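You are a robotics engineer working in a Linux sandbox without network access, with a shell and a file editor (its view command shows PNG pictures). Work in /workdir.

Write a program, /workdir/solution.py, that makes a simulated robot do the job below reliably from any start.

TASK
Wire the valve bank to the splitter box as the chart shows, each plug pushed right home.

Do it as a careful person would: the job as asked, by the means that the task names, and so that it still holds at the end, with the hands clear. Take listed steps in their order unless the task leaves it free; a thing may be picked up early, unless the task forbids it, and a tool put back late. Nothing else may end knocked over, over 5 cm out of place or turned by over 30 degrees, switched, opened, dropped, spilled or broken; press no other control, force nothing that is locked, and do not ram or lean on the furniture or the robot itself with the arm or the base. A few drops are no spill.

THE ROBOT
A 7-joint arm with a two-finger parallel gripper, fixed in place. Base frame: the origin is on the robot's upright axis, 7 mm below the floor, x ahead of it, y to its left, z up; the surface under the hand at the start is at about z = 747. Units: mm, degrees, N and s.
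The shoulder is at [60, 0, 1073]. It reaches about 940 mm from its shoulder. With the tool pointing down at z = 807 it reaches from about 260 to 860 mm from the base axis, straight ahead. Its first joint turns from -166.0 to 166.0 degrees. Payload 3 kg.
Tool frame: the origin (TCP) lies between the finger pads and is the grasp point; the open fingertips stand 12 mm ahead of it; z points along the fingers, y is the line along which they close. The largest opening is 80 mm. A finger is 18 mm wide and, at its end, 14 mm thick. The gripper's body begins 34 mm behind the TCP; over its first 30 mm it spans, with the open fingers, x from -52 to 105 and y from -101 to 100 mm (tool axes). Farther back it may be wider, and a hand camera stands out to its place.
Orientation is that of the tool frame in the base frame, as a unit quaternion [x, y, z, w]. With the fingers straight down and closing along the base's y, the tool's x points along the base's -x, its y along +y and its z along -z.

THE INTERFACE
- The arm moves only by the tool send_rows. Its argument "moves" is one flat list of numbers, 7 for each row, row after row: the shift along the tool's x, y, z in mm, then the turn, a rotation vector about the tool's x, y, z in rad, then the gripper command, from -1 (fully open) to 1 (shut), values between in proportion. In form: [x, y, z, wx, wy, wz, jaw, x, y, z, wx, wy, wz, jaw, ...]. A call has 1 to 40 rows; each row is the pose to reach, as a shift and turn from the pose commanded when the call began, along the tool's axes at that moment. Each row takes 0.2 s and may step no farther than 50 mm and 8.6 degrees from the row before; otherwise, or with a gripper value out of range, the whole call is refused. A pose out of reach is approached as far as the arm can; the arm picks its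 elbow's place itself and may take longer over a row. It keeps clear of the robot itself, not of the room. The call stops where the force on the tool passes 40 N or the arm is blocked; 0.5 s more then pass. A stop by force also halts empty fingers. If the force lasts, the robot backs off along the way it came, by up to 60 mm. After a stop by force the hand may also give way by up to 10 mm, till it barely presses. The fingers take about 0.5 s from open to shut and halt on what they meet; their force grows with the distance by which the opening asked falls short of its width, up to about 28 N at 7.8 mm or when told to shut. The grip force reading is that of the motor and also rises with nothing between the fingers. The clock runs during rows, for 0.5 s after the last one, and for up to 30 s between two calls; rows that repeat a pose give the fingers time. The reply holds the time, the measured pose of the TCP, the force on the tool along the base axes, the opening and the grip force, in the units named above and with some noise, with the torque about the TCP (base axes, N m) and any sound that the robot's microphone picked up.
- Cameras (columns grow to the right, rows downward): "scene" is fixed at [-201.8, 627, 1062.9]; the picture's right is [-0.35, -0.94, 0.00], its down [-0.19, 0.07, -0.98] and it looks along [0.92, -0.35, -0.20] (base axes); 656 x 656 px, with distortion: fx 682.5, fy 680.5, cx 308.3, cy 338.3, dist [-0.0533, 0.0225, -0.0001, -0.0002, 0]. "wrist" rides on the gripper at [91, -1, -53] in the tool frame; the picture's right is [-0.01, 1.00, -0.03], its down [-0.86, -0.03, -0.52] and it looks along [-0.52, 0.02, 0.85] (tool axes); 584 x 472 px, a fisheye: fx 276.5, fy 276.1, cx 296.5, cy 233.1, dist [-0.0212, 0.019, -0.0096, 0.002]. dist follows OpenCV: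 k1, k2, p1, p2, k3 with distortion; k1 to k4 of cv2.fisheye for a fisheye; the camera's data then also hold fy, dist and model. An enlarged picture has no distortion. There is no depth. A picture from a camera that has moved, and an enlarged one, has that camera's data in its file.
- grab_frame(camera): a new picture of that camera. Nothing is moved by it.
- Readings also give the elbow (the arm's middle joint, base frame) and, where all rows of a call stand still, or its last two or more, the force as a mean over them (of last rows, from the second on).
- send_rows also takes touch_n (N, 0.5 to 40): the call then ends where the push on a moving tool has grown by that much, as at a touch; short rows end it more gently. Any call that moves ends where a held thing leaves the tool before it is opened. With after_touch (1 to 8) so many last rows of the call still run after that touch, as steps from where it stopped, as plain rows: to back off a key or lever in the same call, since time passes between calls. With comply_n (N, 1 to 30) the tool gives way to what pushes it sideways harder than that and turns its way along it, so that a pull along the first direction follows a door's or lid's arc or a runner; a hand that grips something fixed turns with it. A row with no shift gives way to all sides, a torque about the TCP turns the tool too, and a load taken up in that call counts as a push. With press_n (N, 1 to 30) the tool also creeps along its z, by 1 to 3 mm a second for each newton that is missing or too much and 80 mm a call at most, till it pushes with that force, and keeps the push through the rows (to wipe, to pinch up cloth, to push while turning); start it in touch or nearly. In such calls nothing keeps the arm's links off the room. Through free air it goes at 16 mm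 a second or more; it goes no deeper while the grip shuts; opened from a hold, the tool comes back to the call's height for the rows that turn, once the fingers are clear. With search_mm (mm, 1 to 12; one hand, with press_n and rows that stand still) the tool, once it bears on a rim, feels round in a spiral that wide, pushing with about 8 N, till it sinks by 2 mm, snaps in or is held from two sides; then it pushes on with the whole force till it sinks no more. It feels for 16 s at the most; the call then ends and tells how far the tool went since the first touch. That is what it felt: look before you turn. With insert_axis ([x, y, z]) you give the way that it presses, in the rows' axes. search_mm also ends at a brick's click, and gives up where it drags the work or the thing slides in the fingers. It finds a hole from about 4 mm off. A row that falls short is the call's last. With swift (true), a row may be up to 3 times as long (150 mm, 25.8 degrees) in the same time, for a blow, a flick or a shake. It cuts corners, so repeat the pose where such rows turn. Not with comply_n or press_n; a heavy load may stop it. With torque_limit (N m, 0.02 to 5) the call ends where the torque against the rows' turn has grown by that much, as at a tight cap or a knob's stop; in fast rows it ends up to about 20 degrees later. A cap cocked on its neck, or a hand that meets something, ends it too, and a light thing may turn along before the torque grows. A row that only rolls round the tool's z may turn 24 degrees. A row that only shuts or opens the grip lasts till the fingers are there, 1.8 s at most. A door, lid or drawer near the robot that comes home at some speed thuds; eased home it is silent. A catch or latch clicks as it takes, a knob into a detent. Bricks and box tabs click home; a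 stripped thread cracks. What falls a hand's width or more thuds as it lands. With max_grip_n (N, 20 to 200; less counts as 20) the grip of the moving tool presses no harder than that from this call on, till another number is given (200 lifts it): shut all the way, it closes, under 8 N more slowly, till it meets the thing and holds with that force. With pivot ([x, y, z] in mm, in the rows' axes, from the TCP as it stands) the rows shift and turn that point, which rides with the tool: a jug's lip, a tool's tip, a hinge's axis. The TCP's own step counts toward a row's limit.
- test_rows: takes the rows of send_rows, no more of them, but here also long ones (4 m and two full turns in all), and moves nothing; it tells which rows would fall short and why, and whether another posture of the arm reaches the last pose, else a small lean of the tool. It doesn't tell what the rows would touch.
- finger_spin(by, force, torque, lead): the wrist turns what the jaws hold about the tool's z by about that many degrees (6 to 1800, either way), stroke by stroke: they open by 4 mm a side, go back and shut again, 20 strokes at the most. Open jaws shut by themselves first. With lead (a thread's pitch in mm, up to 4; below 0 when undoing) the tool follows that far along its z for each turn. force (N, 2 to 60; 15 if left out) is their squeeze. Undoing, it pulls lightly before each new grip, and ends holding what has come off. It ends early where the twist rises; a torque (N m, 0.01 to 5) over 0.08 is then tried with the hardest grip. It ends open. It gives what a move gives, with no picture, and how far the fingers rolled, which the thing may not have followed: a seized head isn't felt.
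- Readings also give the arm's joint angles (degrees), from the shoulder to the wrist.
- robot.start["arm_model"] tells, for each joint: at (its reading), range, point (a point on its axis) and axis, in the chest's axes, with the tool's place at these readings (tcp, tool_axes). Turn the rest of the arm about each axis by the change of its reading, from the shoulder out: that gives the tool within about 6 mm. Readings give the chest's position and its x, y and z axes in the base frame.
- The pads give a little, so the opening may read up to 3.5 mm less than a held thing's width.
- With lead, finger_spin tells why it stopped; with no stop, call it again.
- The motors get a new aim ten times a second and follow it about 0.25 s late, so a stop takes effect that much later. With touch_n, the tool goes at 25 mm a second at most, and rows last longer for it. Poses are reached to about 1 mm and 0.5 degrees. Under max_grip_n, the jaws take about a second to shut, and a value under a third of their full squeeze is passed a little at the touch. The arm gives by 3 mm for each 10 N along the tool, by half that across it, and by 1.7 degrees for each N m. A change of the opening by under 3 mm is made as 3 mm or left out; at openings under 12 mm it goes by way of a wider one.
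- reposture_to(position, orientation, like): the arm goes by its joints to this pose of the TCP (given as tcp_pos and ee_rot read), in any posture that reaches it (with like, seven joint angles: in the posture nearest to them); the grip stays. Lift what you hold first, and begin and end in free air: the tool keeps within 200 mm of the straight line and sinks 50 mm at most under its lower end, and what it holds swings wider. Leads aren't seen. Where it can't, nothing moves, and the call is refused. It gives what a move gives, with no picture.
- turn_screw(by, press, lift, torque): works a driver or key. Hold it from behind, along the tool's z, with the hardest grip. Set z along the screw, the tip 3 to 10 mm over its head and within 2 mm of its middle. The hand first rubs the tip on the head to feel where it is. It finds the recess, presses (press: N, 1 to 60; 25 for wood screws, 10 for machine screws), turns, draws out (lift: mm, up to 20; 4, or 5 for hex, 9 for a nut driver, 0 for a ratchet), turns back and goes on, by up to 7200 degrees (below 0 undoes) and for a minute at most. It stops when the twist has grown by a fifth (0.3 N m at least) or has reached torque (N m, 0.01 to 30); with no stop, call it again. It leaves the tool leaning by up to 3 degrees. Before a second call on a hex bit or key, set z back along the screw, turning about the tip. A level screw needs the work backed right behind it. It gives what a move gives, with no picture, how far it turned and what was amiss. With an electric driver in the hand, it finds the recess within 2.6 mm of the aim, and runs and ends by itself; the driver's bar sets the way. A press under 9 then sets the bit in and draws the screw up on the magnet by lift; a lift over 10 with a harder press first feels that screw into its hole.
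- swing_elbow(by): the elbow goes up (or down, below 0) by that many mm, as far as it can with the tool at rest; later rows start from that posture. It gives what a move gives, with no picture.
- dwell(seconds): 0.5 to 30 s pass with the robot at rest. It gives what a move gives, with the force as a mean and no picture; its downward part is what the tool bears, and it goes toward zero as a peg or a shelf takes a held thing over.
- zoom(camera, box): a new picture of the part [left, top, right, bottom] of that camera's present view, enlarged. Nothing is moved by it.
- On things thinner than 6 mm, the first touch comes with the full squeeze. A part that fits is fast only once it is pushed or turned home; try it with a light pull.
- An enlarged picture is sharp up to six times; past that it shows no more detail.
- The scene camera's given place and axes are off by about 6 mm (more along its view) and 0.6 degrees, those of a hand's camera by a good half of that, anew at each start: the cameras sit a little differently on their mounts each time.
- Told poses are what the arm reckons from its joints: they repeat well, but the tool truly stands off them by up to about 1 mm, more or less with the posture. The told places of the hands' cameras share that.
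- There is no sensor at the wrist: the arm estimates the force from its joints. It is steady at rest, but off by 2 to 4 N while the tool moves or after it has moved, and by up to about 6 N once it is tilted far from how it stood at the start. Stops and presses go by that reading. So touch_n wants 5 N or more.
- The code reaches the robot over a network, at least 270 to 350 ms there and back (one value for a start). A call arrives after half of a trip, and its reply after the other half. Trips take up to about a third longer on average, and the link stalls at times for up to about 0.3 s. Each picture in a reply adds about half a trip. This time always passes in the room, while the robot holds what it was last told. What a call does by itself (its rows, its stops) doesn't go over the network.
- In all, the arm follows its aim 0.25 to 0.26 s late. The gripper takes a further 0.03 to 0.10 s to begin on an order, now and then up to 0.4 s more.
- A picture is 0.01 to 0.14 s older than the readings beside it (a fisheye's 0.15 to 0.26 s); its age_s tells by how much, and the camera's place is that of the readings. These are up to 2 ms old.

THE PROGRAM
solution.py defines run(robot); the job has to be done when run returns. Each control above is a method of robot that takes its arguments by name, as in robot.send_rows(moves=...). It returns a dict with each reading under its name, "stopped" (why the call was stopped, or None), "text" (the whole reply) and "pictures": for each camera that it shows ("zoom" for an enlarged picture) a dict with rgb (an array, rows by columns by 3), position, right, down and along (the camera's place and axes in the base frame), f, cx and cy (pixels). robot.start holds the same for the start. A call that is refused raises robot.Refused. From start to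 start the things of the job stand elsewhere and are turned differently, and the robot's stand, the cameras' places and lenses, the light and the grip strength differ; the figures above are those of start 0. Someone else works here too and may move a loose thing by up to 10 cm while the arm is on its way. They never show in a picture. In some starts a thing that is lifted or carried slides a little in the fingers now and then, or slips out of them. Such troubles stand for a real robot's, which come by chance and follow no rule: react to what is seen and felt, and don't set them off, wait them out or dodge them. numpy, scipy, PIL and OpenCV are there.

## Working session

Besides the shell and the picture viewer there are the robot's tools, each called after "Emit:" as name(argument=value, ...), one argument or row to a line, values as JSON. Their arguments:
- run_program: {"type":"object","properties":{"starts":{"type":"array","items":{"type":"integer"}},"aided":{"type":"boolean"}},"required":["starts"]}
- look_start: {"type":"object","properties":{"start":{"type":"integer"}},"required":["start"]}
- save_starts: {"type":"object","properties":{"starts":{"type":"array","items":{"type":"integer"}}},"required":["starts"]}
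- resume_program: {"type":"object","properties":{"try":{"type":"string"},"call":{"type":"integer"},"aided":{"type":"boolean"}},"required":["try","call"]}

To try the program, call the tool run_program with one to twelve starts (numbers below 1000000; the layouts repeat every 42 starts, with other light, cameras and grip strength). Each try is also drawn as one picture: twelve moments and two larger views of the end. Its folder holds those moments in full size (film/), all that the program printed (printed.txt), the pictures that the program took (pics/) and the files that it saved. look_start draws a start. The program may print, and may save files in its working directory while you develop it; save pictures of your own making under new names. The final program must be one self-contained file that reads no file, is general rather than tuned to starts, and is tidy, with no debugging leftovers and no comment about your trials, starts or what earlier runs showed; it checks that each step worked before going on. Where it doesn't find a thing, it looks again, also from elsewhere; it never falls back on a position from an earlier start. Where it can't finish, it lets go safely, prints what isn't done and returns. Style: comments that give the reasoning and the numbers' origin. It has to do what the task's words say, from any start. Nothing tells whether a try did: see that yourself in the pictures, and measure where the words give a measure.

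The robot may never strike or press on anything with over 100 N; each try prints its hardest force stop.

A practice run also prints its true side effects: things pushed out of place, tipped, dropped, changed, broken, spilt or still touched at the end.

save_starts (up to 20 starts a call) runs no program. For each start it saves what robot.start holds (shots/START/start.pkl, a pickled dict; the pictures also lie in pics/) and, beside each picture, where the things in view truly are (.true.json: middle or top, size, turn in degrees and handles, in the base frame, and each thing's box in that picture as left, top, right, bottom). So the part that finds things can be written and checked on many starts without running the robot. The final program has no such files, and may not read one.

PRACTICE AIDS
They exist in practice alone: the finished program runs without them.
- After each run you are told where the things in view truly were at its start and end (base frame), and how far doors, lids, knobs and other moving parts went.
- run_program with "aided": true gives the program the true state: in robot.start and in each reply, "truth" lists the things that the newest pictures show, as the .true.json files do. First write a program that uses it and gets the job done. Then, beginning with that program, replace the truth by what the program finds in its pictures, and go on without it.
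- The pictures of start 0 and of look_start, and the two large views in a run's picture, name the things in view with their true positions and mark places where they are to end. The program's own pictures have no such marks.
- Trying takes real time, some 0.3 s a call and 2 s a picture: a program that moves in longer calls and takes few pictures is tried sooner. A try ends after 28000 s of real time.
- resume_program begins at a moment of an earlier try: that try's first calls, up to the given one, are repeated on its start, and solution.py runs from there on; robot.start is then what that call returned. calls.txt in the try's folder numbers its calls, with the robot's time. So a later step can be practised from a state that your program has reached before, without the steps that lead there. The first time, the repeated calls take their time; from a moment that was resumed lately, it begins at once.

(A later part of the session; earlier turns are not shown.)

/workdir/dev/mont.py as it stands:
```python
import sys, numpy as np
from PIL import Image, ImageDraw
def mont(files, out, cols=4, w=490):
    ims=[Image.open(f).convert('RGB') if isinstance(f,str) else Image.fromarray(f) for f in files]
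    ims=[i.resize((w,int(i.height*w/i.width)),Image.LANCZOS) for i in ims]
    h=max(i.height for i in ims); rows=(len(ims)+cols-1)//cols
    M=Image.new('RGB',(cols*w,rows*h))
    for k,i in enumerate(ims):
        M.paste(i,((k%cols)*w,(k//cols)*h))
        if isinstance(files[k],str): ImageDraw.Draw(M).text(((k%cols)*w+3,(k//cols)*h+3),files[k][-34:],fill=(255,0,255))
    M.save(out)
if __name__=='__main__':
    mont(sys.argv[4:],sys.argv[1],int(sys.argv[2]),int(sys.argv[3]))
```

View /tmp/m1.png

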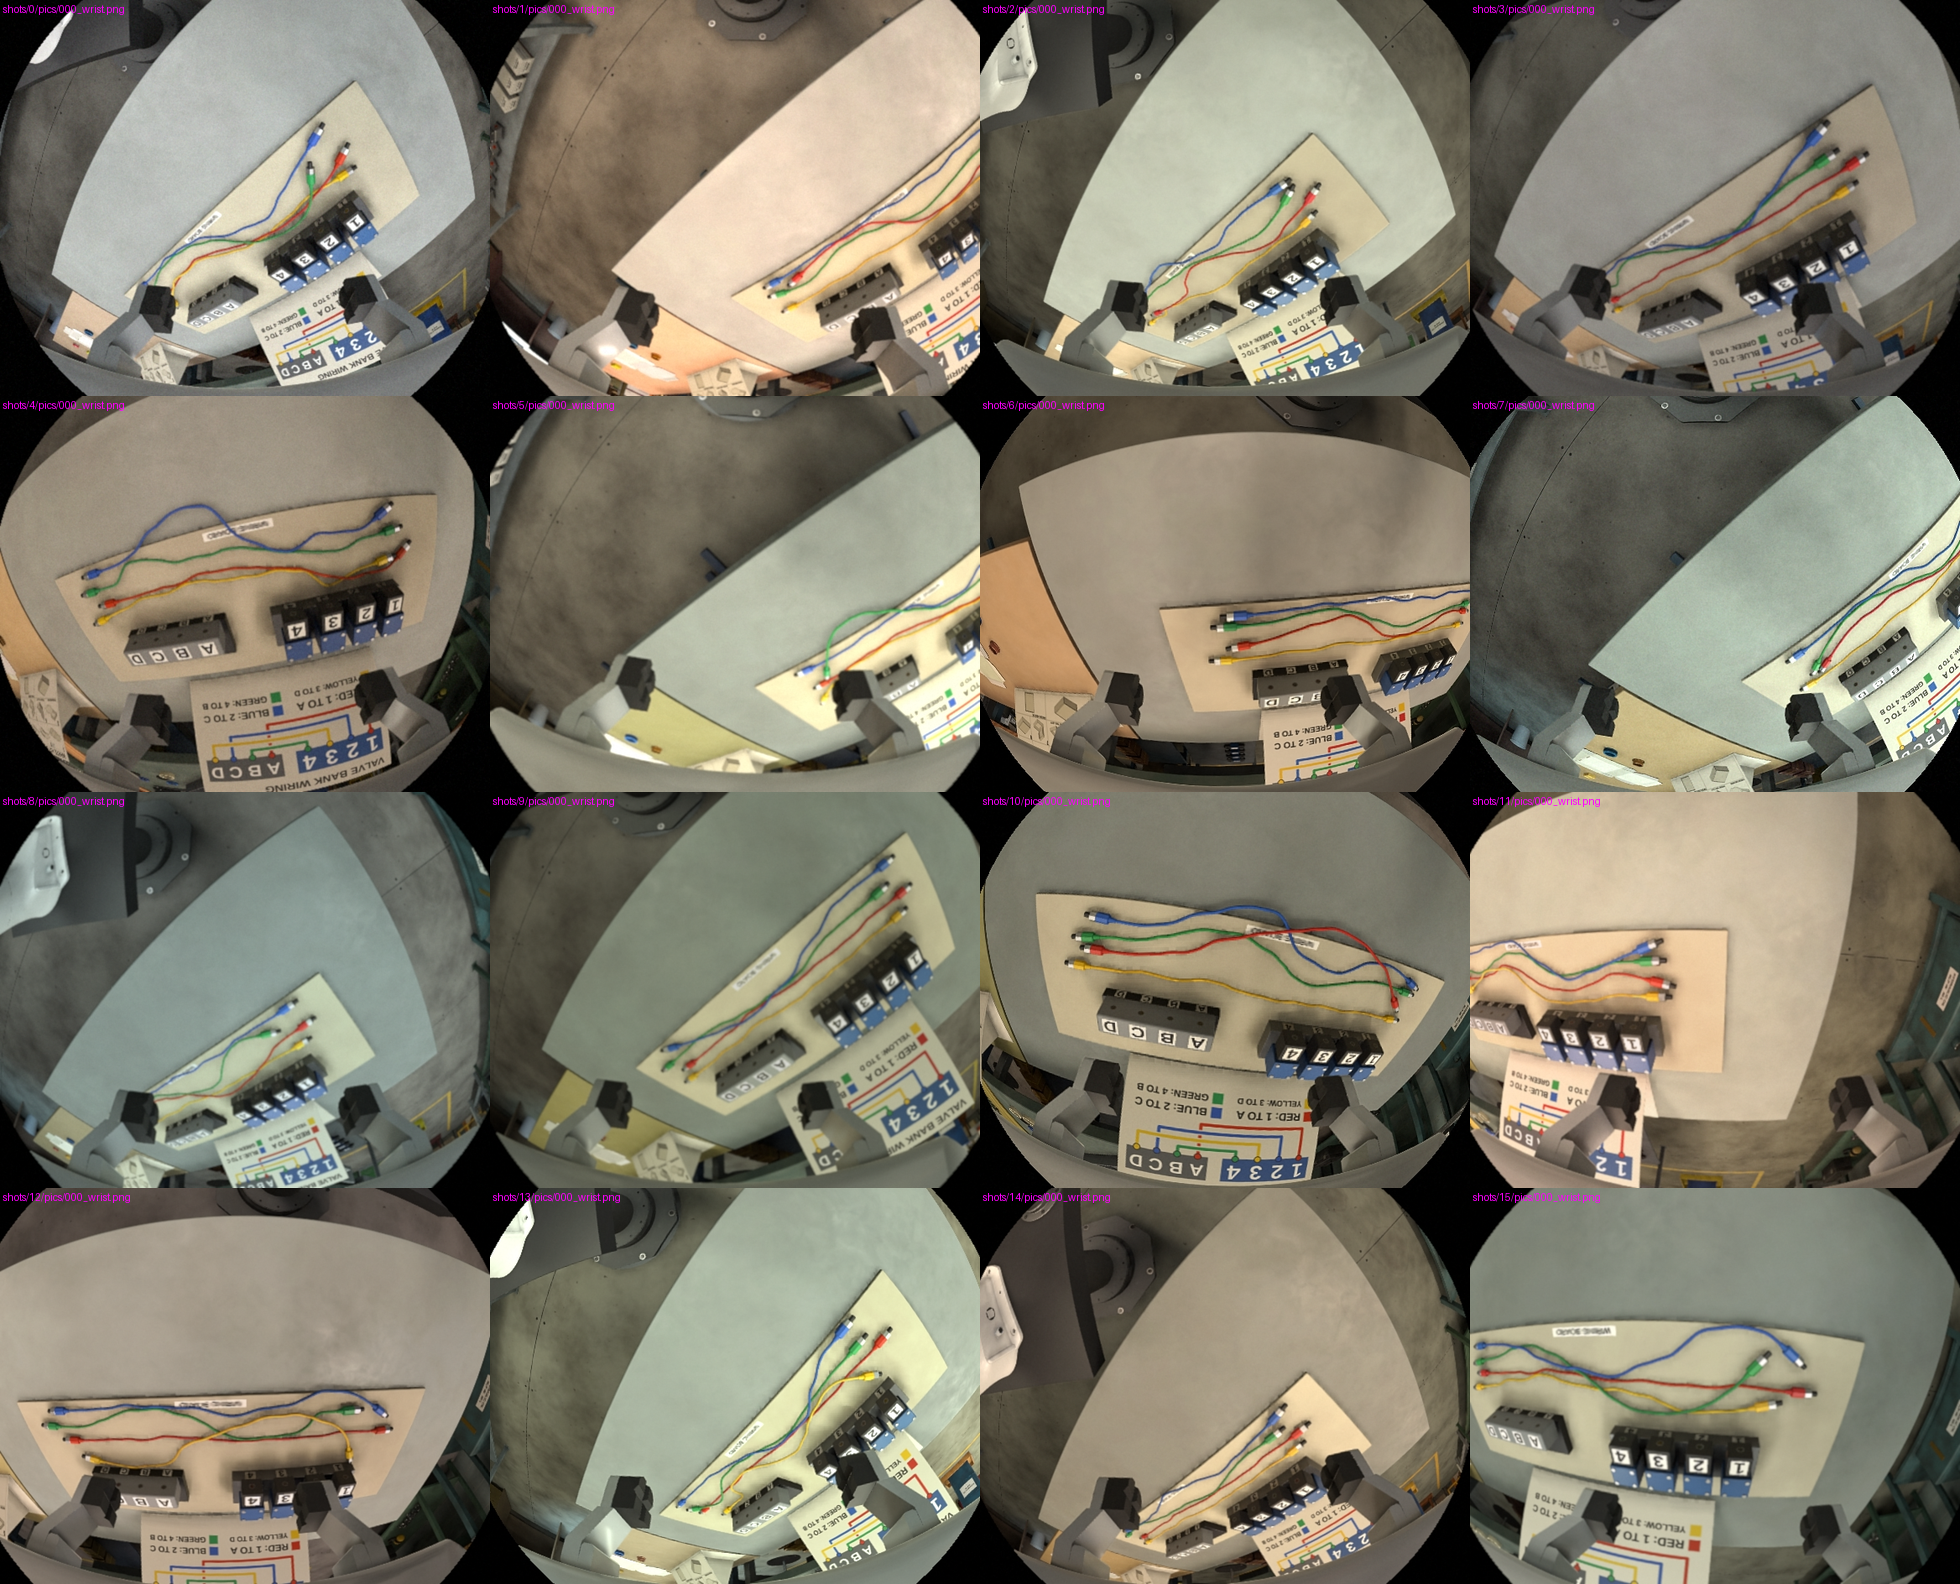

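```bash
cd /workdir; cat > dev/base.py <<'E'
import numpy as np, cv2, pickle, time
from scipy.spatial.transform import Rotation as Ro
def tool_rot(heading, pitch=0.0, roll=0.0):
    # heading of the tool's -x; pitch>0 leans the fingers toward the heading
    return (Ro.from_euler('z',heading,degrees=True)*Ro.from_euler('x',roll,degrees=True)*Ro.from_euler('y',180-pitch,degrees=True)).as_matrix()
class Arm:
    def __init__(s, robot):
        s.robot=robot; s.jaw=-1.0; s.take(robot.start); s.log=[]
    def take(s,r):
        s.r=r; s.p=np.array(r['tcp_pos'],float); s.R=Ro.from_quat(r['ee_rot']).as_matrix(); return r
    def go(s,p,R=None,step=30,turn=7,jaw=None,**k):
        R=s.R if R is None else R
        if jaw is not None: s.jaw=jaw
        d=s.R.T@(np.array(p)-s.p); w=Ro.from_matrix(s.R.T@R).as_rotvec()
        n=min(40,int(max(1,np.ceil(np.linalg.norm(d)/step),np.ceil(np.degrees(np.linalg.norm(w))/turn))))
        rows=[]
        for i in range(1,n+1): rows+= [*(d*i/n),*(w*i/n),s.jaw]
        r=s.take(s.robot.send_rows(moves=[float(x) for x in rows],**k))
        print('go',np.round(p,1),'->',s.p,'ang',np.degrees(Ro.from_matrix(s.R.T@R).as_rotvec()).round(2),r['stopped'],r['ft_force'],r['gripper_width'],r['time_s'],list(r.get('pictures',{})))
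        return r
    def keep(s,name,r):
        s.log.append((name,r)); pickle.dump(s.log,open('log.pkl','wb')); return r
E
cat dev/base.py > solution.py; cat >> solution.py <<'E'
def run(robot):
    a=Arm(robot)
    O=np.array([669,-14,740.]); yaw=-83
    B=Ro.from_euler('z',yaw,degrees=True).as_matrix()
    W=lambda u,v,z: O+B@np.array([u,v,z])
    H=yaw+90
    r=a.go(W(0,-100,250),tool_rot(H)); print(r['text']); print(r.keys())
    r=a.keep('over',robot.grab_frame(camera='wrist')); print(r['text']); print(r.keys()); print(r['truth'])
    a.go(W(-260,-100,120),tool_rot(H+90))
    a.keep('plugs',robot.grab_frame(camera='wrist'))
    r=a.keep('plugsz',robot.zoom(camera='wrist',box=[192,130,392,330])); print(r['text'],{k:(v if k!='rgb' else v.shape) for k,v in r['pictures']['zoom'].items()})
    a.go(W(-260,-110,50),tool_rot(H+90))
    a.keep('plugs',robot.grab_frame(camera='wrist'))
    r=a.keep('plugsz',robot.zoom(camera='wrist',box=[192,200,392,360])); print(r['text'],{k:(v if k!='rgb' else v.shape) for k,v in r['pictures']['zoom'].items()})
    a.go(W(-150,-100,120),tool_rot(H))
    a.keep('valve',robot.grab_frame(camera='wrist'))
    r=a.keep('valvez',robot.zoom(camera='wrist',box=[100,270,484,460])); print(r['text'],{k:(v if k!='rgb' else v.shape) for k,v in r['pictures']['zoom'].items()})
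    a.go(W(-180,-55,55),tool_rot(H))
    a.keep('valve',robot.grab_frame(camera='wrist'))
    a.keep('valvez',robot.zoom(camera='wrist',box=[242,370,342,470]))
    a.go(W(160,-100,120),tool_rot(H))
    a.keep('split',robot.grab_frame(camera='wrist'))
    a.keep('splitz',robot.zoom(camera='wrist',box=[100,270,484,460]))
    a.go(W(140,-55,55),tool_rot(H))
    a.keep('split',robot.grab_frame(camera='wrist'))
    a.keep('splitz',robot.zoom(camera='wrist',box=[242,370,342,470]))
    a.keep('scene',robot.grab_frame(camera='scene'))
    a.keep('scenez',robot.zoom(camera='scene',box=[60,340,300,540]))
    a.keep('scenez',robot.zoom(camera='scene',box=[280,280,480,440]))
    a.go(W(0,-100,250),tool_rot(H))
E
```

```text
(no output)
```

Emit:
run_program(
  starts=[4],
  aided=true,
)

```text
start 4: the program ran to its end; ended at 27 s after 24 calls; force stops 0; side effects: none; picture: runs/004_start4/film.png
truly, at the start (base frame, mm): yellow lead middle [619.0, -50.0, 744.0]; yellow plug middle [593.0, 226.0, 748.0], turned 17.0 degrees; yellow plug middle [668.0, -334.0, 748.0], turned -161.0 degrees; red lead middle [608.0, -5.0, 745.0]; red plug middle [577.0, 269.0, 748.0], turned 50.0 degrees; red plug middle [629.0, -296.0, 748.0], turned -173.0 degrees; green lead middle [565.0, -51.0, 744.0]; green plug middle [535.0, 234.0, 748.0], turned 17.0 degrees; green plug middle [600.0, -331.0, 748.0], turned -172.0 degrees; blue lead middle [529.0, -48.0, 743.0]; blue plug middle [502.0, 212.0, 748.0], turned 40.0 degrees; blue plug middle [562.0, -310.0, 748.0], turned -173.0 degrees; wiring board middle [669.0, -14.0, 736.0], turned -83.0 degrees; valve bank middle [689.0, 140.0, 778.0], turned -83.0 degrees; splitter box middle [728.0, -168.0,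 777.0], turned -83.0 degrees
truly, at the end (base frame, mm): yellow lead middle [619.0, -50.0, 744.0]; yellow plug middle [593.0, 226.0, 748.0], turned 17.0 degrees; yellow plug middle [668.0, -334.0, 748.0], turned -161.0 degrees; red lead middle [608.0, -5.0, 745.0]; red plug middle [577.0, 269.0, 748.0], turned 50.0 degrees; red plug middle [629.0, -296.0, 748.0], turned -173.0 degrees; green lead middle [565.0, -51.0, 744.0]; green plug middle [535.0, 234.0, 748.0], turned 17.0 degrees; green plug middle [600.0, -331.0, 748.0], turned -172.0 degrees; blue lead middle [529.0, -48.0, 743.0]; blue plug middle [502.0, 212.0, 748.0], turned 40.0 degrees; blue plug middle [562.0, -310.0, 748.0], turned -173.0 degrees; wiring board middle [669.0, -14.0, 736.0], turned -83.0 degrees; valve bank middle [689.0, 140.0, 778.0], turned -83.0 degrees; splitter box middle [728.0, -168.0, 777.0], turned -83.0 degrees; wiring chart middle [952.0, 43.0, 872.0], turned -84.0 degrees
me': 'blue plug', 'centre': [502.0, 212.0, 748.0], 'size': [15.0, 15.0, 54.0], 'yaw': 40.0, 'tilt': 90, 'foot_top_z': [740.0, 756.0]}, {'name': 'blue plug', 'centre': [562.0, -310.0, 748.0], 'size': [15.0, 15.0, 54.0], 'yaw': -173.0, 'tilt': 90, 'foot_top_z': [740.0, 756.0]}, {'name': 'wiring board', 'centre': [669.0, -14.0, 736.0], 'size': [800.0, 320.0, 8.0], 'yaw': -83.0, 'tilt': 0, 'foot_top_z': [732.0, 740.0]}, {'name': 'valve bank', 'centre': [689.0, 140.0, 778.0], 'size': [256.0, 90.0, 76.0], 'yaw': -83.0, 'tilt': 0, 'foot_top_z': [740.0, 816.0]}, {'name': 'splitter box', 'centre': [728.0, -168.0, 777.0], 'size': [205.0, 90.0, 74.0], 'yaw': -83.0, 'tilt': 0, 'foot_top_z': [740.0, 814.0]}, {'name': 'wiring chart', 'centre': [952.0, 43.0, 872.0], 'size': [443.0, 203.0, 280.0], 'yaw': -84.0, 'tilt':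 0, 'foot_top_z': [732.0, 1012.0]}]
go [538.1 231.9 860. ] -> [538.  231.3 858.8] ang [-0.3  -0.34  0.22] None [1.2, -0.9, 0.4] 80.1 5.5 []
2.66 times; it has an f, cx and cy of its own {'position': array([545.8, 143.1, 906.4]), 'right': array([-0.9989, -0.0276,  0.0386]), 'down': array([-0.0041,  0.8605,  0.5095]), 'along': array([-0.0472,  0.5087, -0.8597]), 'f': 789.9, 'cx': 295.7, 'cy': 294.1, 'age_s': 0.164, 'rgb': (584, 584, 3)}
go [528.1 230.7 790. ] -> [528.4 230.8 790.6] ang [-0.   -0.   -0.11] None [2.0, -0.7, 0.5] 80.1 7.9 []
2.57 times; it has an f, cx and cy of its own {'position': array([536.3, 142. , 837.5]), 'right': array([-0.9986, -0.0275,  0.0451]), 'down': array([-4.000e-04,  8.579e-01,  5.138e-01]), 'along': array([-0.0529,  0.513 , -0.8567]), 'f': 765.2, 'cx': 295.6, 'cy': 143.9, 'age_s': 0.171, 'rgb': (584, 584, 3)}
go [551.5 122.7 860. ] -> [551.  121.9 860. ] ang [ 0.35 -0.09 -0.35] None [1.1, 0.8, 1.8] 80.1 12.5 []
0.78 times; it has an f, cx and cy of its own {'position': array([462.3, 113.7, 907.1]), 'right': array([-0.0271,  0.9985,  0.0484]), 'down': array([ 0.8604, -0.0013,  0.5096]), 'along': array([ 0.5089,  0.0555, -0.859 ]), 'f': 230.8, 'cx': 295.8, 'cy': 100.5, 'age_s': 0.178, 'rgb': (584, 584, 3)}
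go [592.5 158.  795. ] -> [592.  158.2 794. ] ang [-0.45 -0.14  0.34] None [1.0, -0.7, 1.2] 80.1 15.0 []
go [ 589.2 -185.   860. ] -> [ 588.1 -185.2  859.5] ang [ 0.11  0.01 -0.12] None [0.4, 0.8, -0.1] 80.1 19.4 []
go [ 631.5 -159.7  795. ] -> [ 631.8 -159.2  795.4] ang [-0.   -0.   -0.23] None [0.5, 0.1, 0.5] 80.1 21.9 []
go [569.7 -26.2 990. ] -> [569.5 -26.7 989.6] ang [-0.   -0.   -0.12] None [1.3, -0.5, -2.0] 80.1 27.2 []
```

```bash
cd /workdir; ls runs/004_start4 runs/004_start4/pics; cut -c1-300 runs/004_start4/printed.txt | head -40; cat runs/004_start4/calls.txt | cut -c1-150 | head; python3 dev/mont.py /tmp/m1.png 3 584 $(ls runs/004_start4/pics/*.png | head -9);  python3 dev/mont.py /tmp/m2.png 3 584 $(ls runs/004_start4/pics/*.png | tail -n +10)
```

```text
runs/004_start4:
calls.txt
film
film.png
log.pkl
pics
printed.txt
solution.py

runs/004_start4/pics:
000_scene.json
000_scene.png
000_wrist.json
000_wrist.png
002_wrist.json
002_wrist.png
005_wrist.json
005_wrist.png
006_zoom.json
006_zoom.png
008_wrist.json
008_wrist.png
009_zoom.json
009_zoom.png
012_wrist.json
012_wrist.png
013_zoom.json
013_zoom.png
015_wrist.json
015_wrist.png
016_zoom.json
016_zoom.png
019_wrist.json
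019_wrist.png
020_zoom.json
020_zoom.png
022_wrist.json
022_wrist.png
023_zoom.json
023_zoom.png
024_scene.json
024_scene.png
025_zoom.json
025_zoom.png
026_zoom.json
026_zoom.png
go [569.7 -26.2 990. ] -> [570.4 -26.5 989.7] ang [ 0.24 -0.1  -0.  ] None [-0.5, 1.6, 1.3] 80.1 1.5 []
time_s: 1.5
tcp_pos: [570.4, -26.5, 989.7]
ee_rot: [-0.061, 0.998, 0.002, -0.001]
ft_force: [-0.5, 1.6, 1.3]
moment: [-0.35, -0.31, -0.09]
gripper_width: 80.1
gripper_force: 0.1
joint angles: [-0.6, -0.3, -2.4, 131.7, 0.2, 48.7, -10.2]
elbow: [140.9, -4.1, 1388.9]
joints allow a turn about the tool's z of: [120.0, -190.0]
chest position: [0.1, -0.0, 1072.9]
chest axes: [[1.0, 0.0, -0.0001], [0.0, 1.0, 0.0], [0.0001, 0.0, 1.0]]
dict_keys(['stopped', 'text', 'time_s', 'tcp_pos', 'ee_rot', 'ft_force', 'moment', 'gripper_width', 'gripper_force', 'joint angles', 'elbow', "joints allow a turn about the tool's z of", 'chest position', 'chest axes', 'truth', 'pictures'])
taken
dict_keys(['stopped', 'text', 'taken', 'truth', 'pictures'])
[{'name': 'yellow lead', 'centre': [619.0, -50.0, 744.0], 'corners': [[660.0, -310.0, 748.0], [600.0, 202.0, 748.0], [600.0, 202.0, 748.0], [660.0, -310.0, 748.0]], 'top_z': 748.0}, {'name': 'yellow plug', 'centre': [593.0, 226.0, 748.0], 'size': [15.0, 15.0, 54.0], 'yaw': 17.0, 'tilt': 90, 'foot_to
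go [538.1 231.9 860. ] -> [538.  231.3 858.8] ang [-0.3  -0.34  0.22] None [1.2, -0.9, 0.4] 80.1 5.5 []
2.66 times; it has an f, cx and cy of its own {'position': array([545.8, 143.1, 906.4]), 'right': array([-0.9989, -0.0276,  0.0386]), 'down': array([-0.0041,  0.8605,  0.5095]), 'along': array([-0.0472,  0.5087, -0.8597]), 'f': 789.9, 'cx': 295.7, 'cy': 294.1, 'age_s': 0.164, 'rgb': (584, 584, 3)}
go [528.1 230.7 790. ] -> [528.4 230.8 790.6] ang [-0.   -0.   -0.11] None [2.0, -0.7, 0.5] 80.1 7.9 []
2.57 times; it has an f, cx and cy of its own {'position': array([536.3, 142. , 837.5]), 'right': array([-0.9986, -0.0275,  0.0451]), 'down': array([-4.000e-04,  8.579e-01,  5.138e-01]), 'along': array([-0.0529,  0.513 , -0.8567]), 'f': 765.2, 'cx': 295.6, 'cy': 143.9, 'age_s': 0.171, 'rgb': (584, 5
go [551.5 122.7 860. ] -> [551.  121.9 860. ] ang [ 0.35 -0.09 -0.35] None [1.1, 0.8, 1.8] 80.1 12.5 []
0.78 times; it has an f, cx and cy of its own {'position': array([462.3, 113.7, 907.1]), 'right': array([-0.0271,  0.9985,  0.0484]), 'down': array([ 0.8604, -0.0013,  0.5096]), 'along': array([ 0.5089,  0.0555, -0.859 ]), 'f': 230.8, 'cx': 295.8, 'cy': 100.5, 'age_s': 0.178, 'rgb': (584, 584, 3)}
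go [592.5 158.  795. ] -> [592.  158.2 794. ] ang [-0.45 -0.14  0.34] None [1.0, -0.7, 1.2] 80.1 15.0 []
go [ 589.2 -185.   860. ] -> [ 588.1 -185.2  859.5] ang [ 0.11  0.01 -0.12] None [0.4, 0.8, -0.1] 80.1 19.4 []
go [ 631.5 -159.7  795. ] -> [ 631.8 -159.2  795.4] ang [-0.   -0.   -0.23] None [0.5, 0.1, 0.5] 80.1 21.9 []
go [569.7 -26.2 990. ] -> [569.5 -26.7 989.6] ang [-0.   -0.   -0.12] None [1.3, -0.5, -2.0] 80.1 27.2 []
1 1.5 s send_rows
2 1.8 s grab_frame
3 5.5 s send_rows
4 5.8 s grab_frame
5 6.3 s zoom
6 7.9 s send_rows
7 8.3 s grab_frame
8 8.9 s zoom
9 12.5 s send_rows
10 12.9 s grab_frame
```

View /tmp/m1.png

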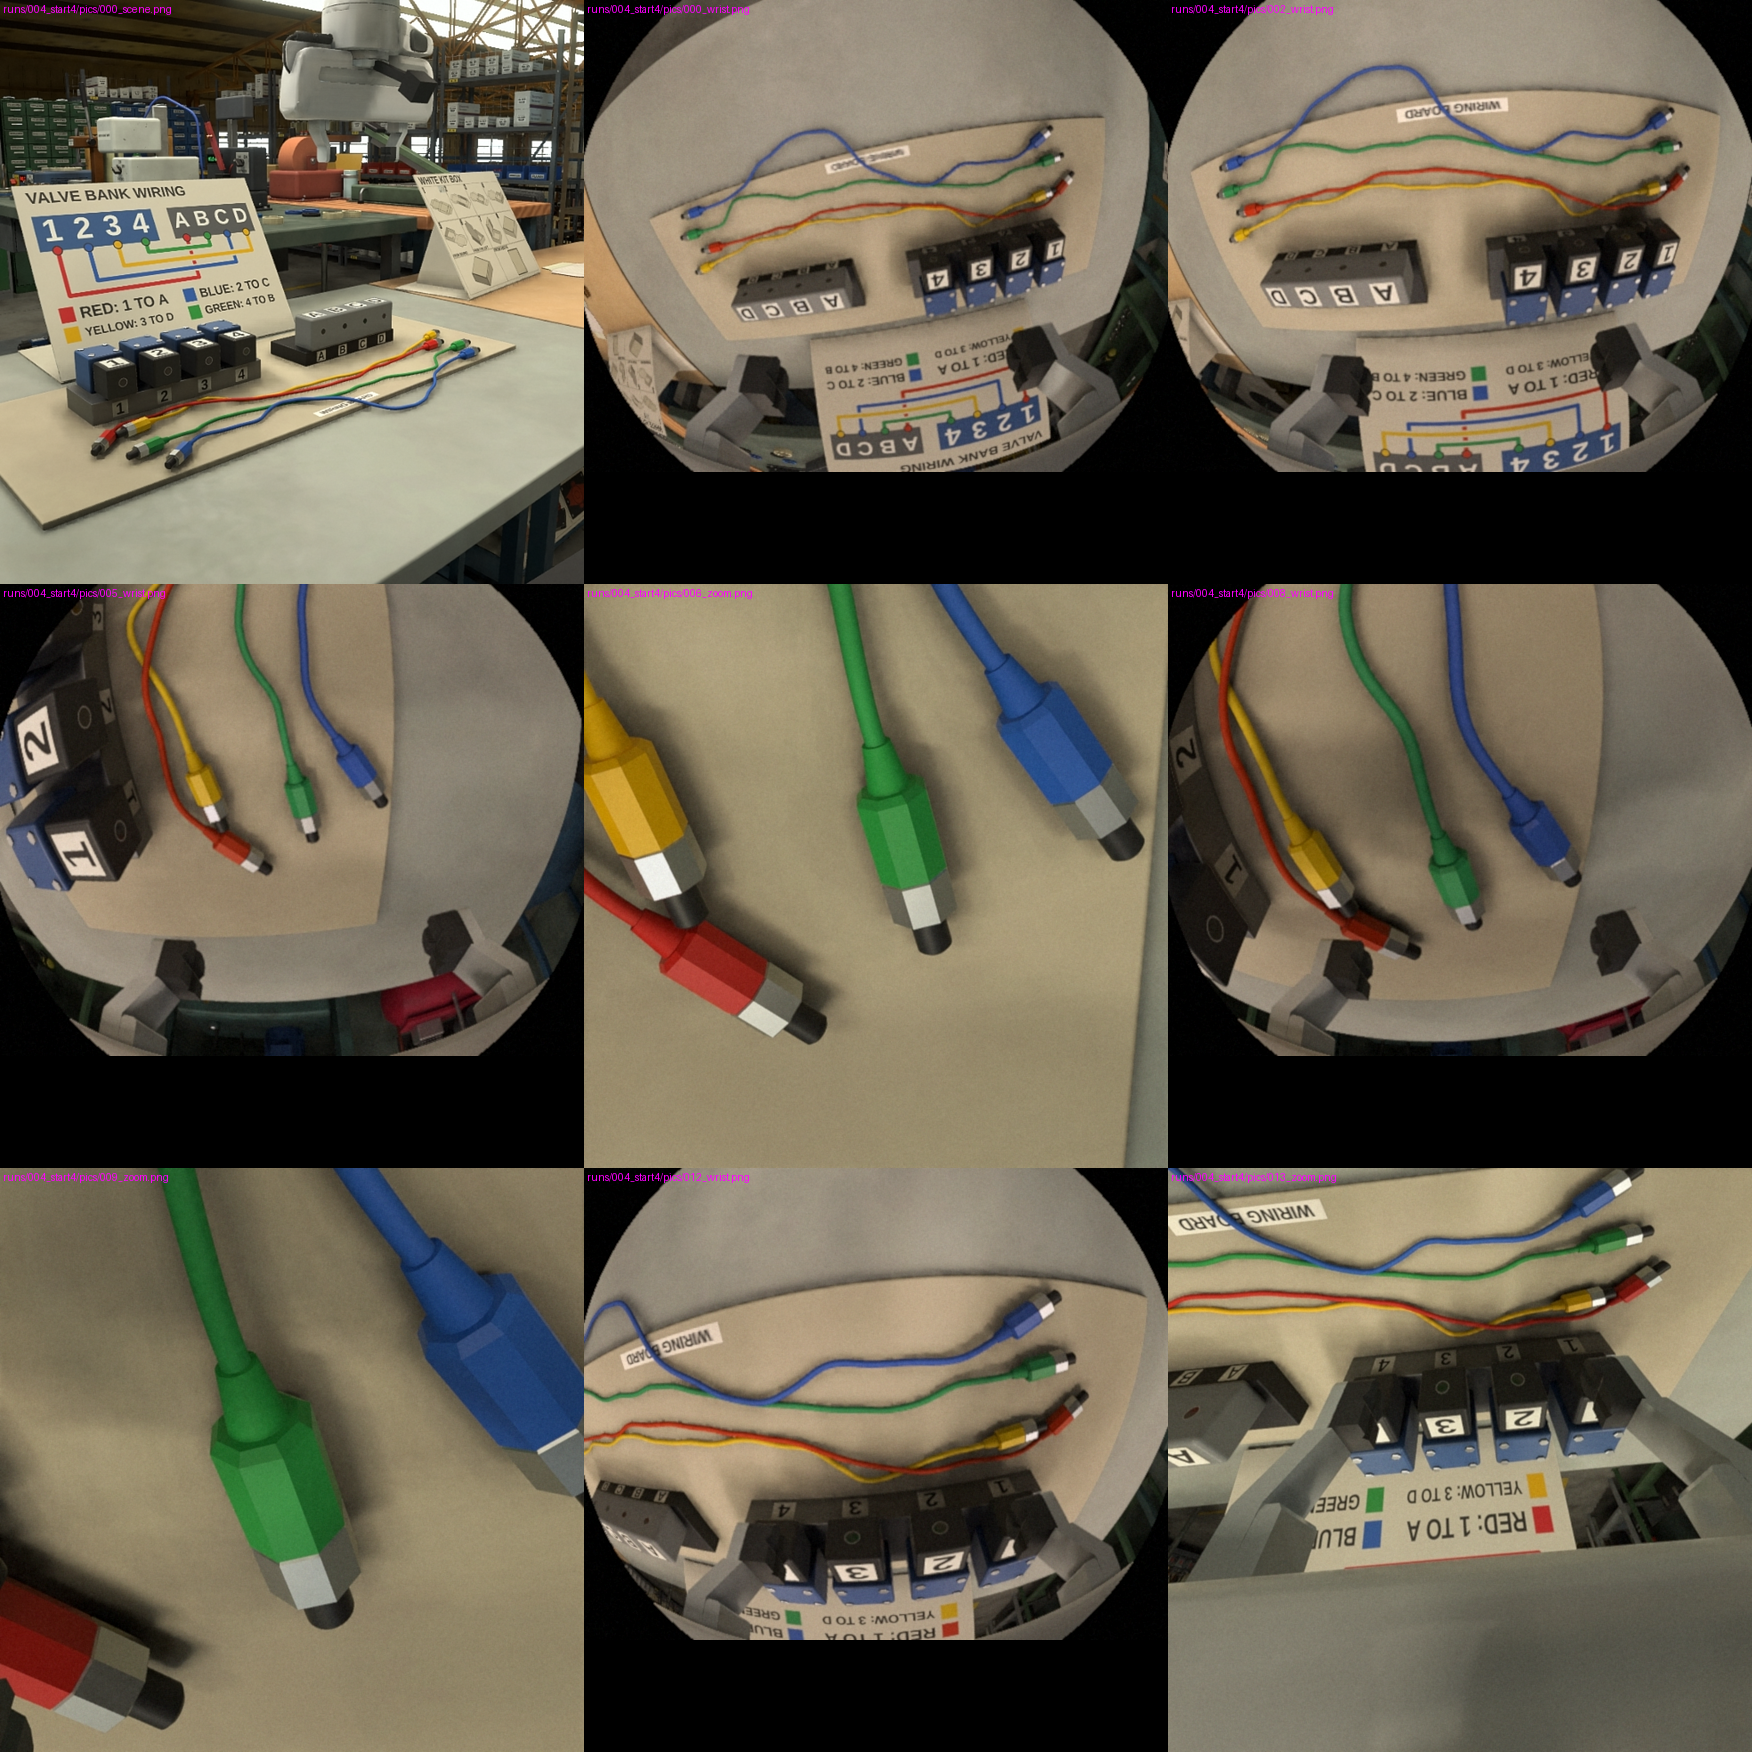

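View /tmp/m2.png

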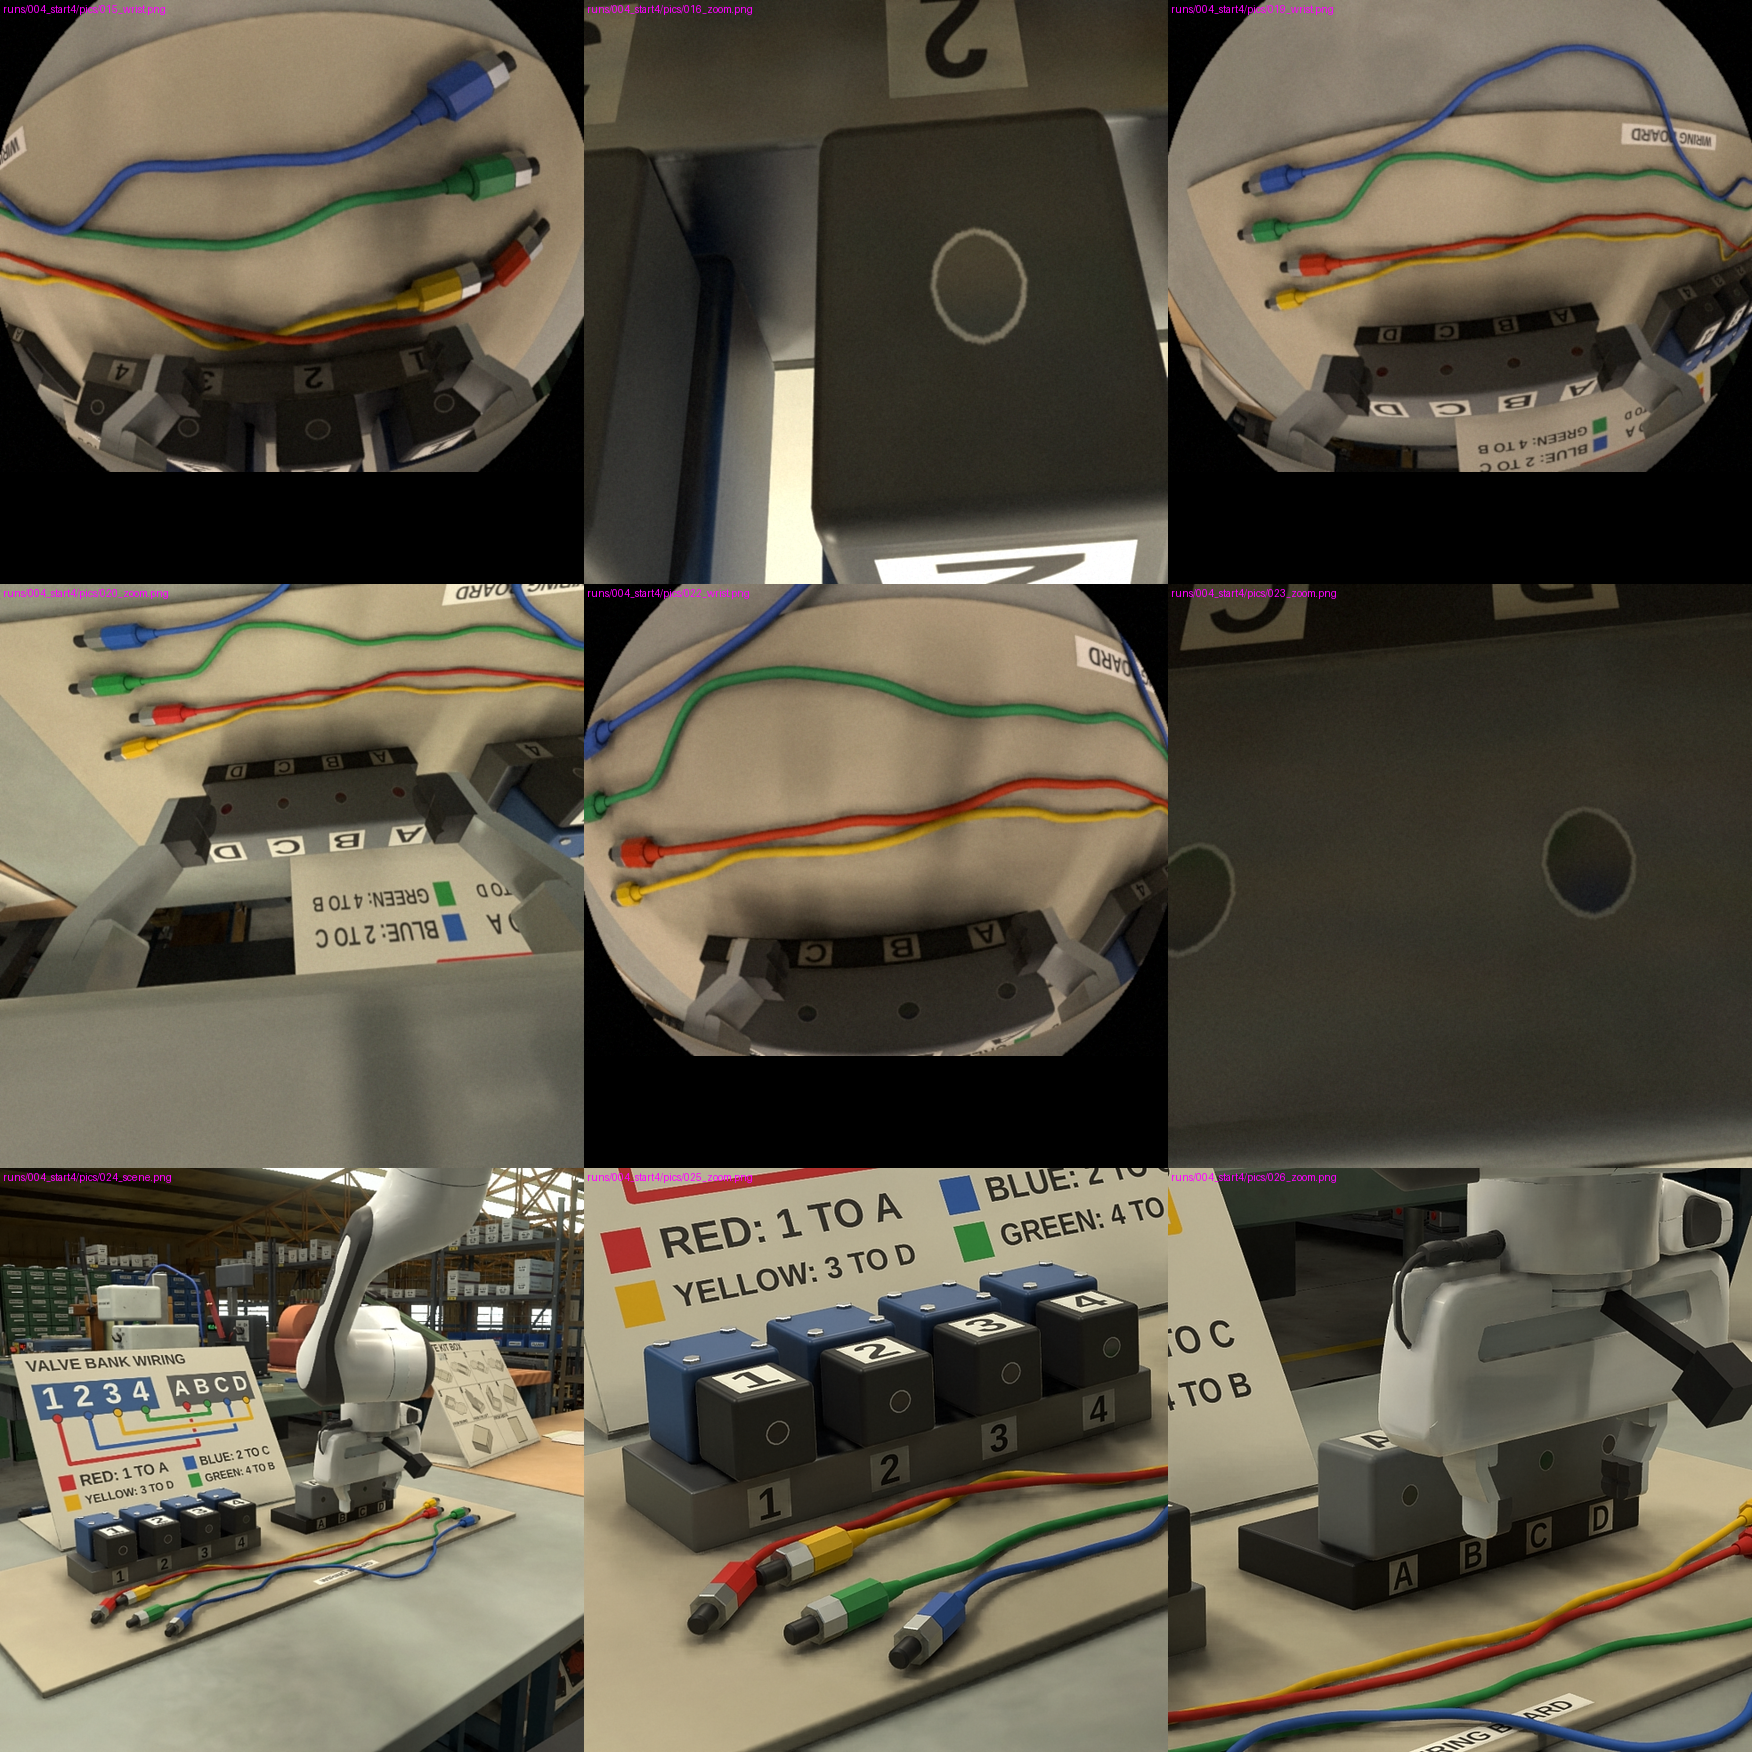

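```bash
cd /workdir; cat > dev/vis.py <<'E'
import numpy as np, cv2
from scipy.spatial.transform import Rotation as Ro
from scipy import ndimage as ndi
COLOURS=('red','yellow','green','blue')
class View:
    def __init__(s,pic):
        s.rgb=np.asarray(pic['rgb']); s.told_p=np.array(pic['position'],float)
        s.told_R=Ro.from_matrix(np.array([pic['right'],pic['down'],pic['along']],float).T).as_matrix()
        s.p,s.R=s.told_p,s.told_R
        s.f=np.array([pic['f'],pic.get('fy',pic['f'])],float); s.c=np.array([pic['cx'],pic['cy']],float)
        s.model=pic.get('model'); s.dist=pic.get('dist')
    def correct(s,e):
        s.p=s.told_p+s.told_R@e[:3]; s.R=s.told_R@Ro.from_rotvec(e[3:6]).as_matrix(); return s
    def project(s,P):
        X=(np.asarray(P,float)-s.p)@s.R
        xy,z=X[...,:2],X[...,2:]
        if s.model=='fisheye':
            r=np.linalg.norm(xy,axis=-1,keepdims=True)+1e-9; t=np.minimum(np.arctan2(r,z),1.6); k=s.dist; q=t*t
            xy=xy/r*t*(1+q*(k[0]+q*(k[1]+q*(k[2]+q*k[3]))))
        else:
            xy=xy/np.maximum(z,1e-3)
            if s.dist is not None:
                k=s.dist; q=np.minimum((xy**2).sum(-1,keepdims=True),1.0)
                xy=xy*(1+q*(k[0]+q*(k[1]+q*k[4])))
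        return xy*s.f+s.c
    def ray(s,uv):
        xy=(np.asarray(uv,float)-s.c)/s.f
        r=np.linalg.norm(xy,axis=-1,keepdims=True)+1e-12
        if s.model=='fisheye':
            t=r.copy(); k=s.dist
            for _ in range(8):
                q=t*t; t=r/(1+q*(k[0]+q*(k[1]+q*(k[2]+q*k[3]))))
        else:
            t=r.copy()
            if s.dist is not None:
                k=s.dist
                for _ in range(8):
                    q=t*t; t=r/(1+q*(k[0]+q*(k[1]+q*k[4])))
            t=np.arctan(t)
        return np.concatenate([xy/r*np.sin(t),np.cos(t)],-1)@s.R.T
    def sample(s,P,img=None,interp=cv2.INTER_LINEAR):
        uv=np.clip(s.project(P),-1e4,1e4).astype(np.float32)
        return cv2.remap(s.rgb if img is None else img,uv[...,0],uv[...,1],interp)
def grid(o,a,b,ra,rb):
    return np.asarray(o,float)+ra[None,:,None]*np.asarray(a,float)+rb[:,None,None]*np.asarray(b,float)
def colour_masks(rgb,sat=0.42):
    hsv=cv2.cvtColor(rgb.astype(np.float32)/255,cv2.COLOR_RGB2HSV); h,s,v=hsv[...,0],hsv[...,1],hsv[...,2]
    ok=(s>sat)&(v>0.13)
    return {'red':ok&((h<18)|(h>340)),'yellow':ok&(s>sat+0.15)&(h>33)&(h<62),'green':ok&(h>85)&(h<170),'blue':ok&(h>200)&(h<250)}
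def find_bundle(v):
    pts={}
    for c,m in colour_masks(v.rgb,0.35).items():
        m=m.astype(np.uint8)
        m&=1-cv2.dilate(cv2.morphologyEx(m,cv2.MORPH_OPEN,np.ones((11,11),np.uint8)),np.ones((5,5),np.uint8))
        d=v.ray(np.argwhere(m)[:,::-1]); d=d[d[:,2]<-0.1]
        P=(v.p+d*((752-v.p[2])/d[:,2:]))[:,:2]
        pts[c]=P[np.linalg.norm(P,axis=1)<1000]
    best=(0,)
    cell=20
    for yaw in np.arange(-180,180,3.):
        R=Ro.from_euler('z',yaw,degrees=True).as_matrix()[:2,:2]
        cover=[]
        for c,P in pts.items():
            Q=P@R
            H=np.histogram2d(Q[:,0],Q[:,1],bins=[np.arange(-800,801,cell),np.arange(300,901,cell)])[0]>0
            H=H.astype(float)
            cover.append(ndi.uniform_filter1d((ndi.maximum_filter1d(H,7,axis=1)+ndi.maximum_filter1d(H,5,axis=1)+ndi.maximum_filter1d(H,3,axis=1))/3,29,axis=0,mode='constant'))
        S=np.sqrt(np.maximum(cover,0)).mean(0)**2
        i,j=np.unravel_index(S.argmax(),S.shape)
        if S[i,j]>best[0]: best=(S[i,j],yaw,R@[-800+cell*(i+.5),300+cell*(j+.5)])
    return best
E
cat > dev/t_coarse.py <<'E'
import sys; sys.path.insert(0,'dev')
from vis import *
import pickle,json,time
for s in range(30):
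    d=pickle.load(open(f'shots/{s}/start.pkl','rb'))
    T=json.load(open(f'shots/{s}/pics/000_scene.true.json'))['things']
    P=np.array([t['centre'][:2] for t in T if 'plug' in t['name']]); c=P.mean(0); dd=P[1::2].mean(0)-P[::2].mean(0); yaw=np.degrees(np.arctan2(dd[1],dd[0]))
    o=[]
    for cam in ['scene','wrist']:
        b=find_bundle(View(d['pictures'][cam])); o.append(f'{b[0]:.2f} {b[1]-yaw:5.0f} {(b[2]-c).round()}')
    print(s,*o,sep='\t')
E
time python3 dev/t_coarse.py
```

```text
0	0.77    -5 [ 33. -27.]	0.71    -8 [-10.  22.]
1	0.73    -4 [-11.  23.]	0.35    -7 [ 36. -10.]
2	0.66    -4 [-32.  57.]	0.59     2 [-11.   2.]
3	0.82    -0 [-9. -2.]	0.70     3 [20. 15.]
4	0.79    -6 [-13.  11.]	0.79    -3 [-10.   1.]
5	0.74    -5 [  7. -21.]	0.35   -14 [-16. -25.]
6	0.73    -1 [ 13. -20.]	0.74    -1 [-9. -2.]
7	0.79    -2 [-4. 26.]	0.63    -8 [ 28. -16.]
8	0.63    -9 [37.  2.]	0.19    33 [-45. 174.]
9	0.86    -1 [ 25. -16.]	0.63    -1 [25. 12.]
10	0.73     0 [-26.  -2.]	0.72     0 [-24.  18.]
11	0.82    -5 [ 4. 36.]	0.47     4 [10.  4.]
12	0.78     0 [-11.  -8.]	0.78    -3 [-22. -38.]
13	0.87    -4 [ -8. -15.]	0.74     2 [ 9. -6.]
14	0.81     2 [-9.  8.]	0.42     5 [-31.  62.]
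15	0.84    -9 [20. 50.]	0.85    -6 [ 17. -18.]
16	0.74    -3 [-6. 14.]	0.46     9 [ 3. 37.]
17	0.81     2 [35. -7.]	0.73     5 [-1.  5.]
18	0.72     2 [21. 41.]	0.73     2 [ 6. -1.]
19	0.86    -2 [ -6. -10.]	0.78     1 [-10.   5.]
20	0.83     2 [-12.  -1.]	0.82     2 [  3. -15.]
21	0.79     3 [-13. -11.]	0.69     0 [-3.  1.]
22	0.81    -1 [-13. -25.]	0.52     2 [-45.  18.]
23	0.71    -4 [  1. -28.]	0.65    -1 [-10.   4.]
24	0.79    -4 [-24.  -4.]	0.71     2 [-19.  -4.]
25	0.79     2 [ -5. -17.]	0.78    -1 [-2.  0.]
26	0.83    -3 [-16.  13.]	0.83    -6 [  4. -16.]
27	0.75    -2 [11.  3.]	0.70     4 [-6.  5.]
28	0.80    -1 [-5. -0.]	0.79     2 [5. 7.]
29	0.81     3 [ -3. -63.]	0.76     0 [9. 7.]
real	0m3.969s
user	0m3.892s
sys	0m0.181s
```

```bash
cd /workdir; cat dev/base.py dev/vis.py > solution.py; cat >> solution.py <<'E'
def run(robot):
    a=Arm(robot)
    sc,yaw,c=find_bundle(View(robot.start['pictures']['scene']))
    B=Ro.from_euler('z',yaw,degrees=True).as_matrix()
    O=np.array([*c,748.])+B@[0,95,0]
    W=lambda u,v,z: O+B@np.array([u,v,z])
    H=yaw+90
    def shot(name,u,v,z,h=0,pitch=0):
        m=a.go(W(u,v,z),tool_rot(H+h,pitch))
        r=robot.grab_frame(camera='wrist'); r['move']=m; r['frame']=(O,yaw); a.keep(name,r)
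    shot('over',0,-100,250)
    shot('chart',0,-80,250,0,35)
    shot('v0',-150,-20,170)
    shot('v1',-200,-60,150,75)
    shot('pv',-290,-100,130,90)
    shot('v2',-100,-60,170,-60)
    shot('v3',-150,-50,125,0,25)
    shot('s3',160,-50,125,0,25)
    shot('s0',160,-20,170)
    shot('s1',110,-60,170,60)
    shot('s2',210,-60,150,-70)
    shot('ps',290,-100,130,-90)
    shot('over',0,-100,250)
E
sed -i "s/^        print('go'.*/        if r['stopped'] or np.linalg.norm(s.p-p)>3: print('go',np.round(p,1),'->',s.p,r['stopped'],r['joint angles'])/" solution.py
```

```text
(no output)
```

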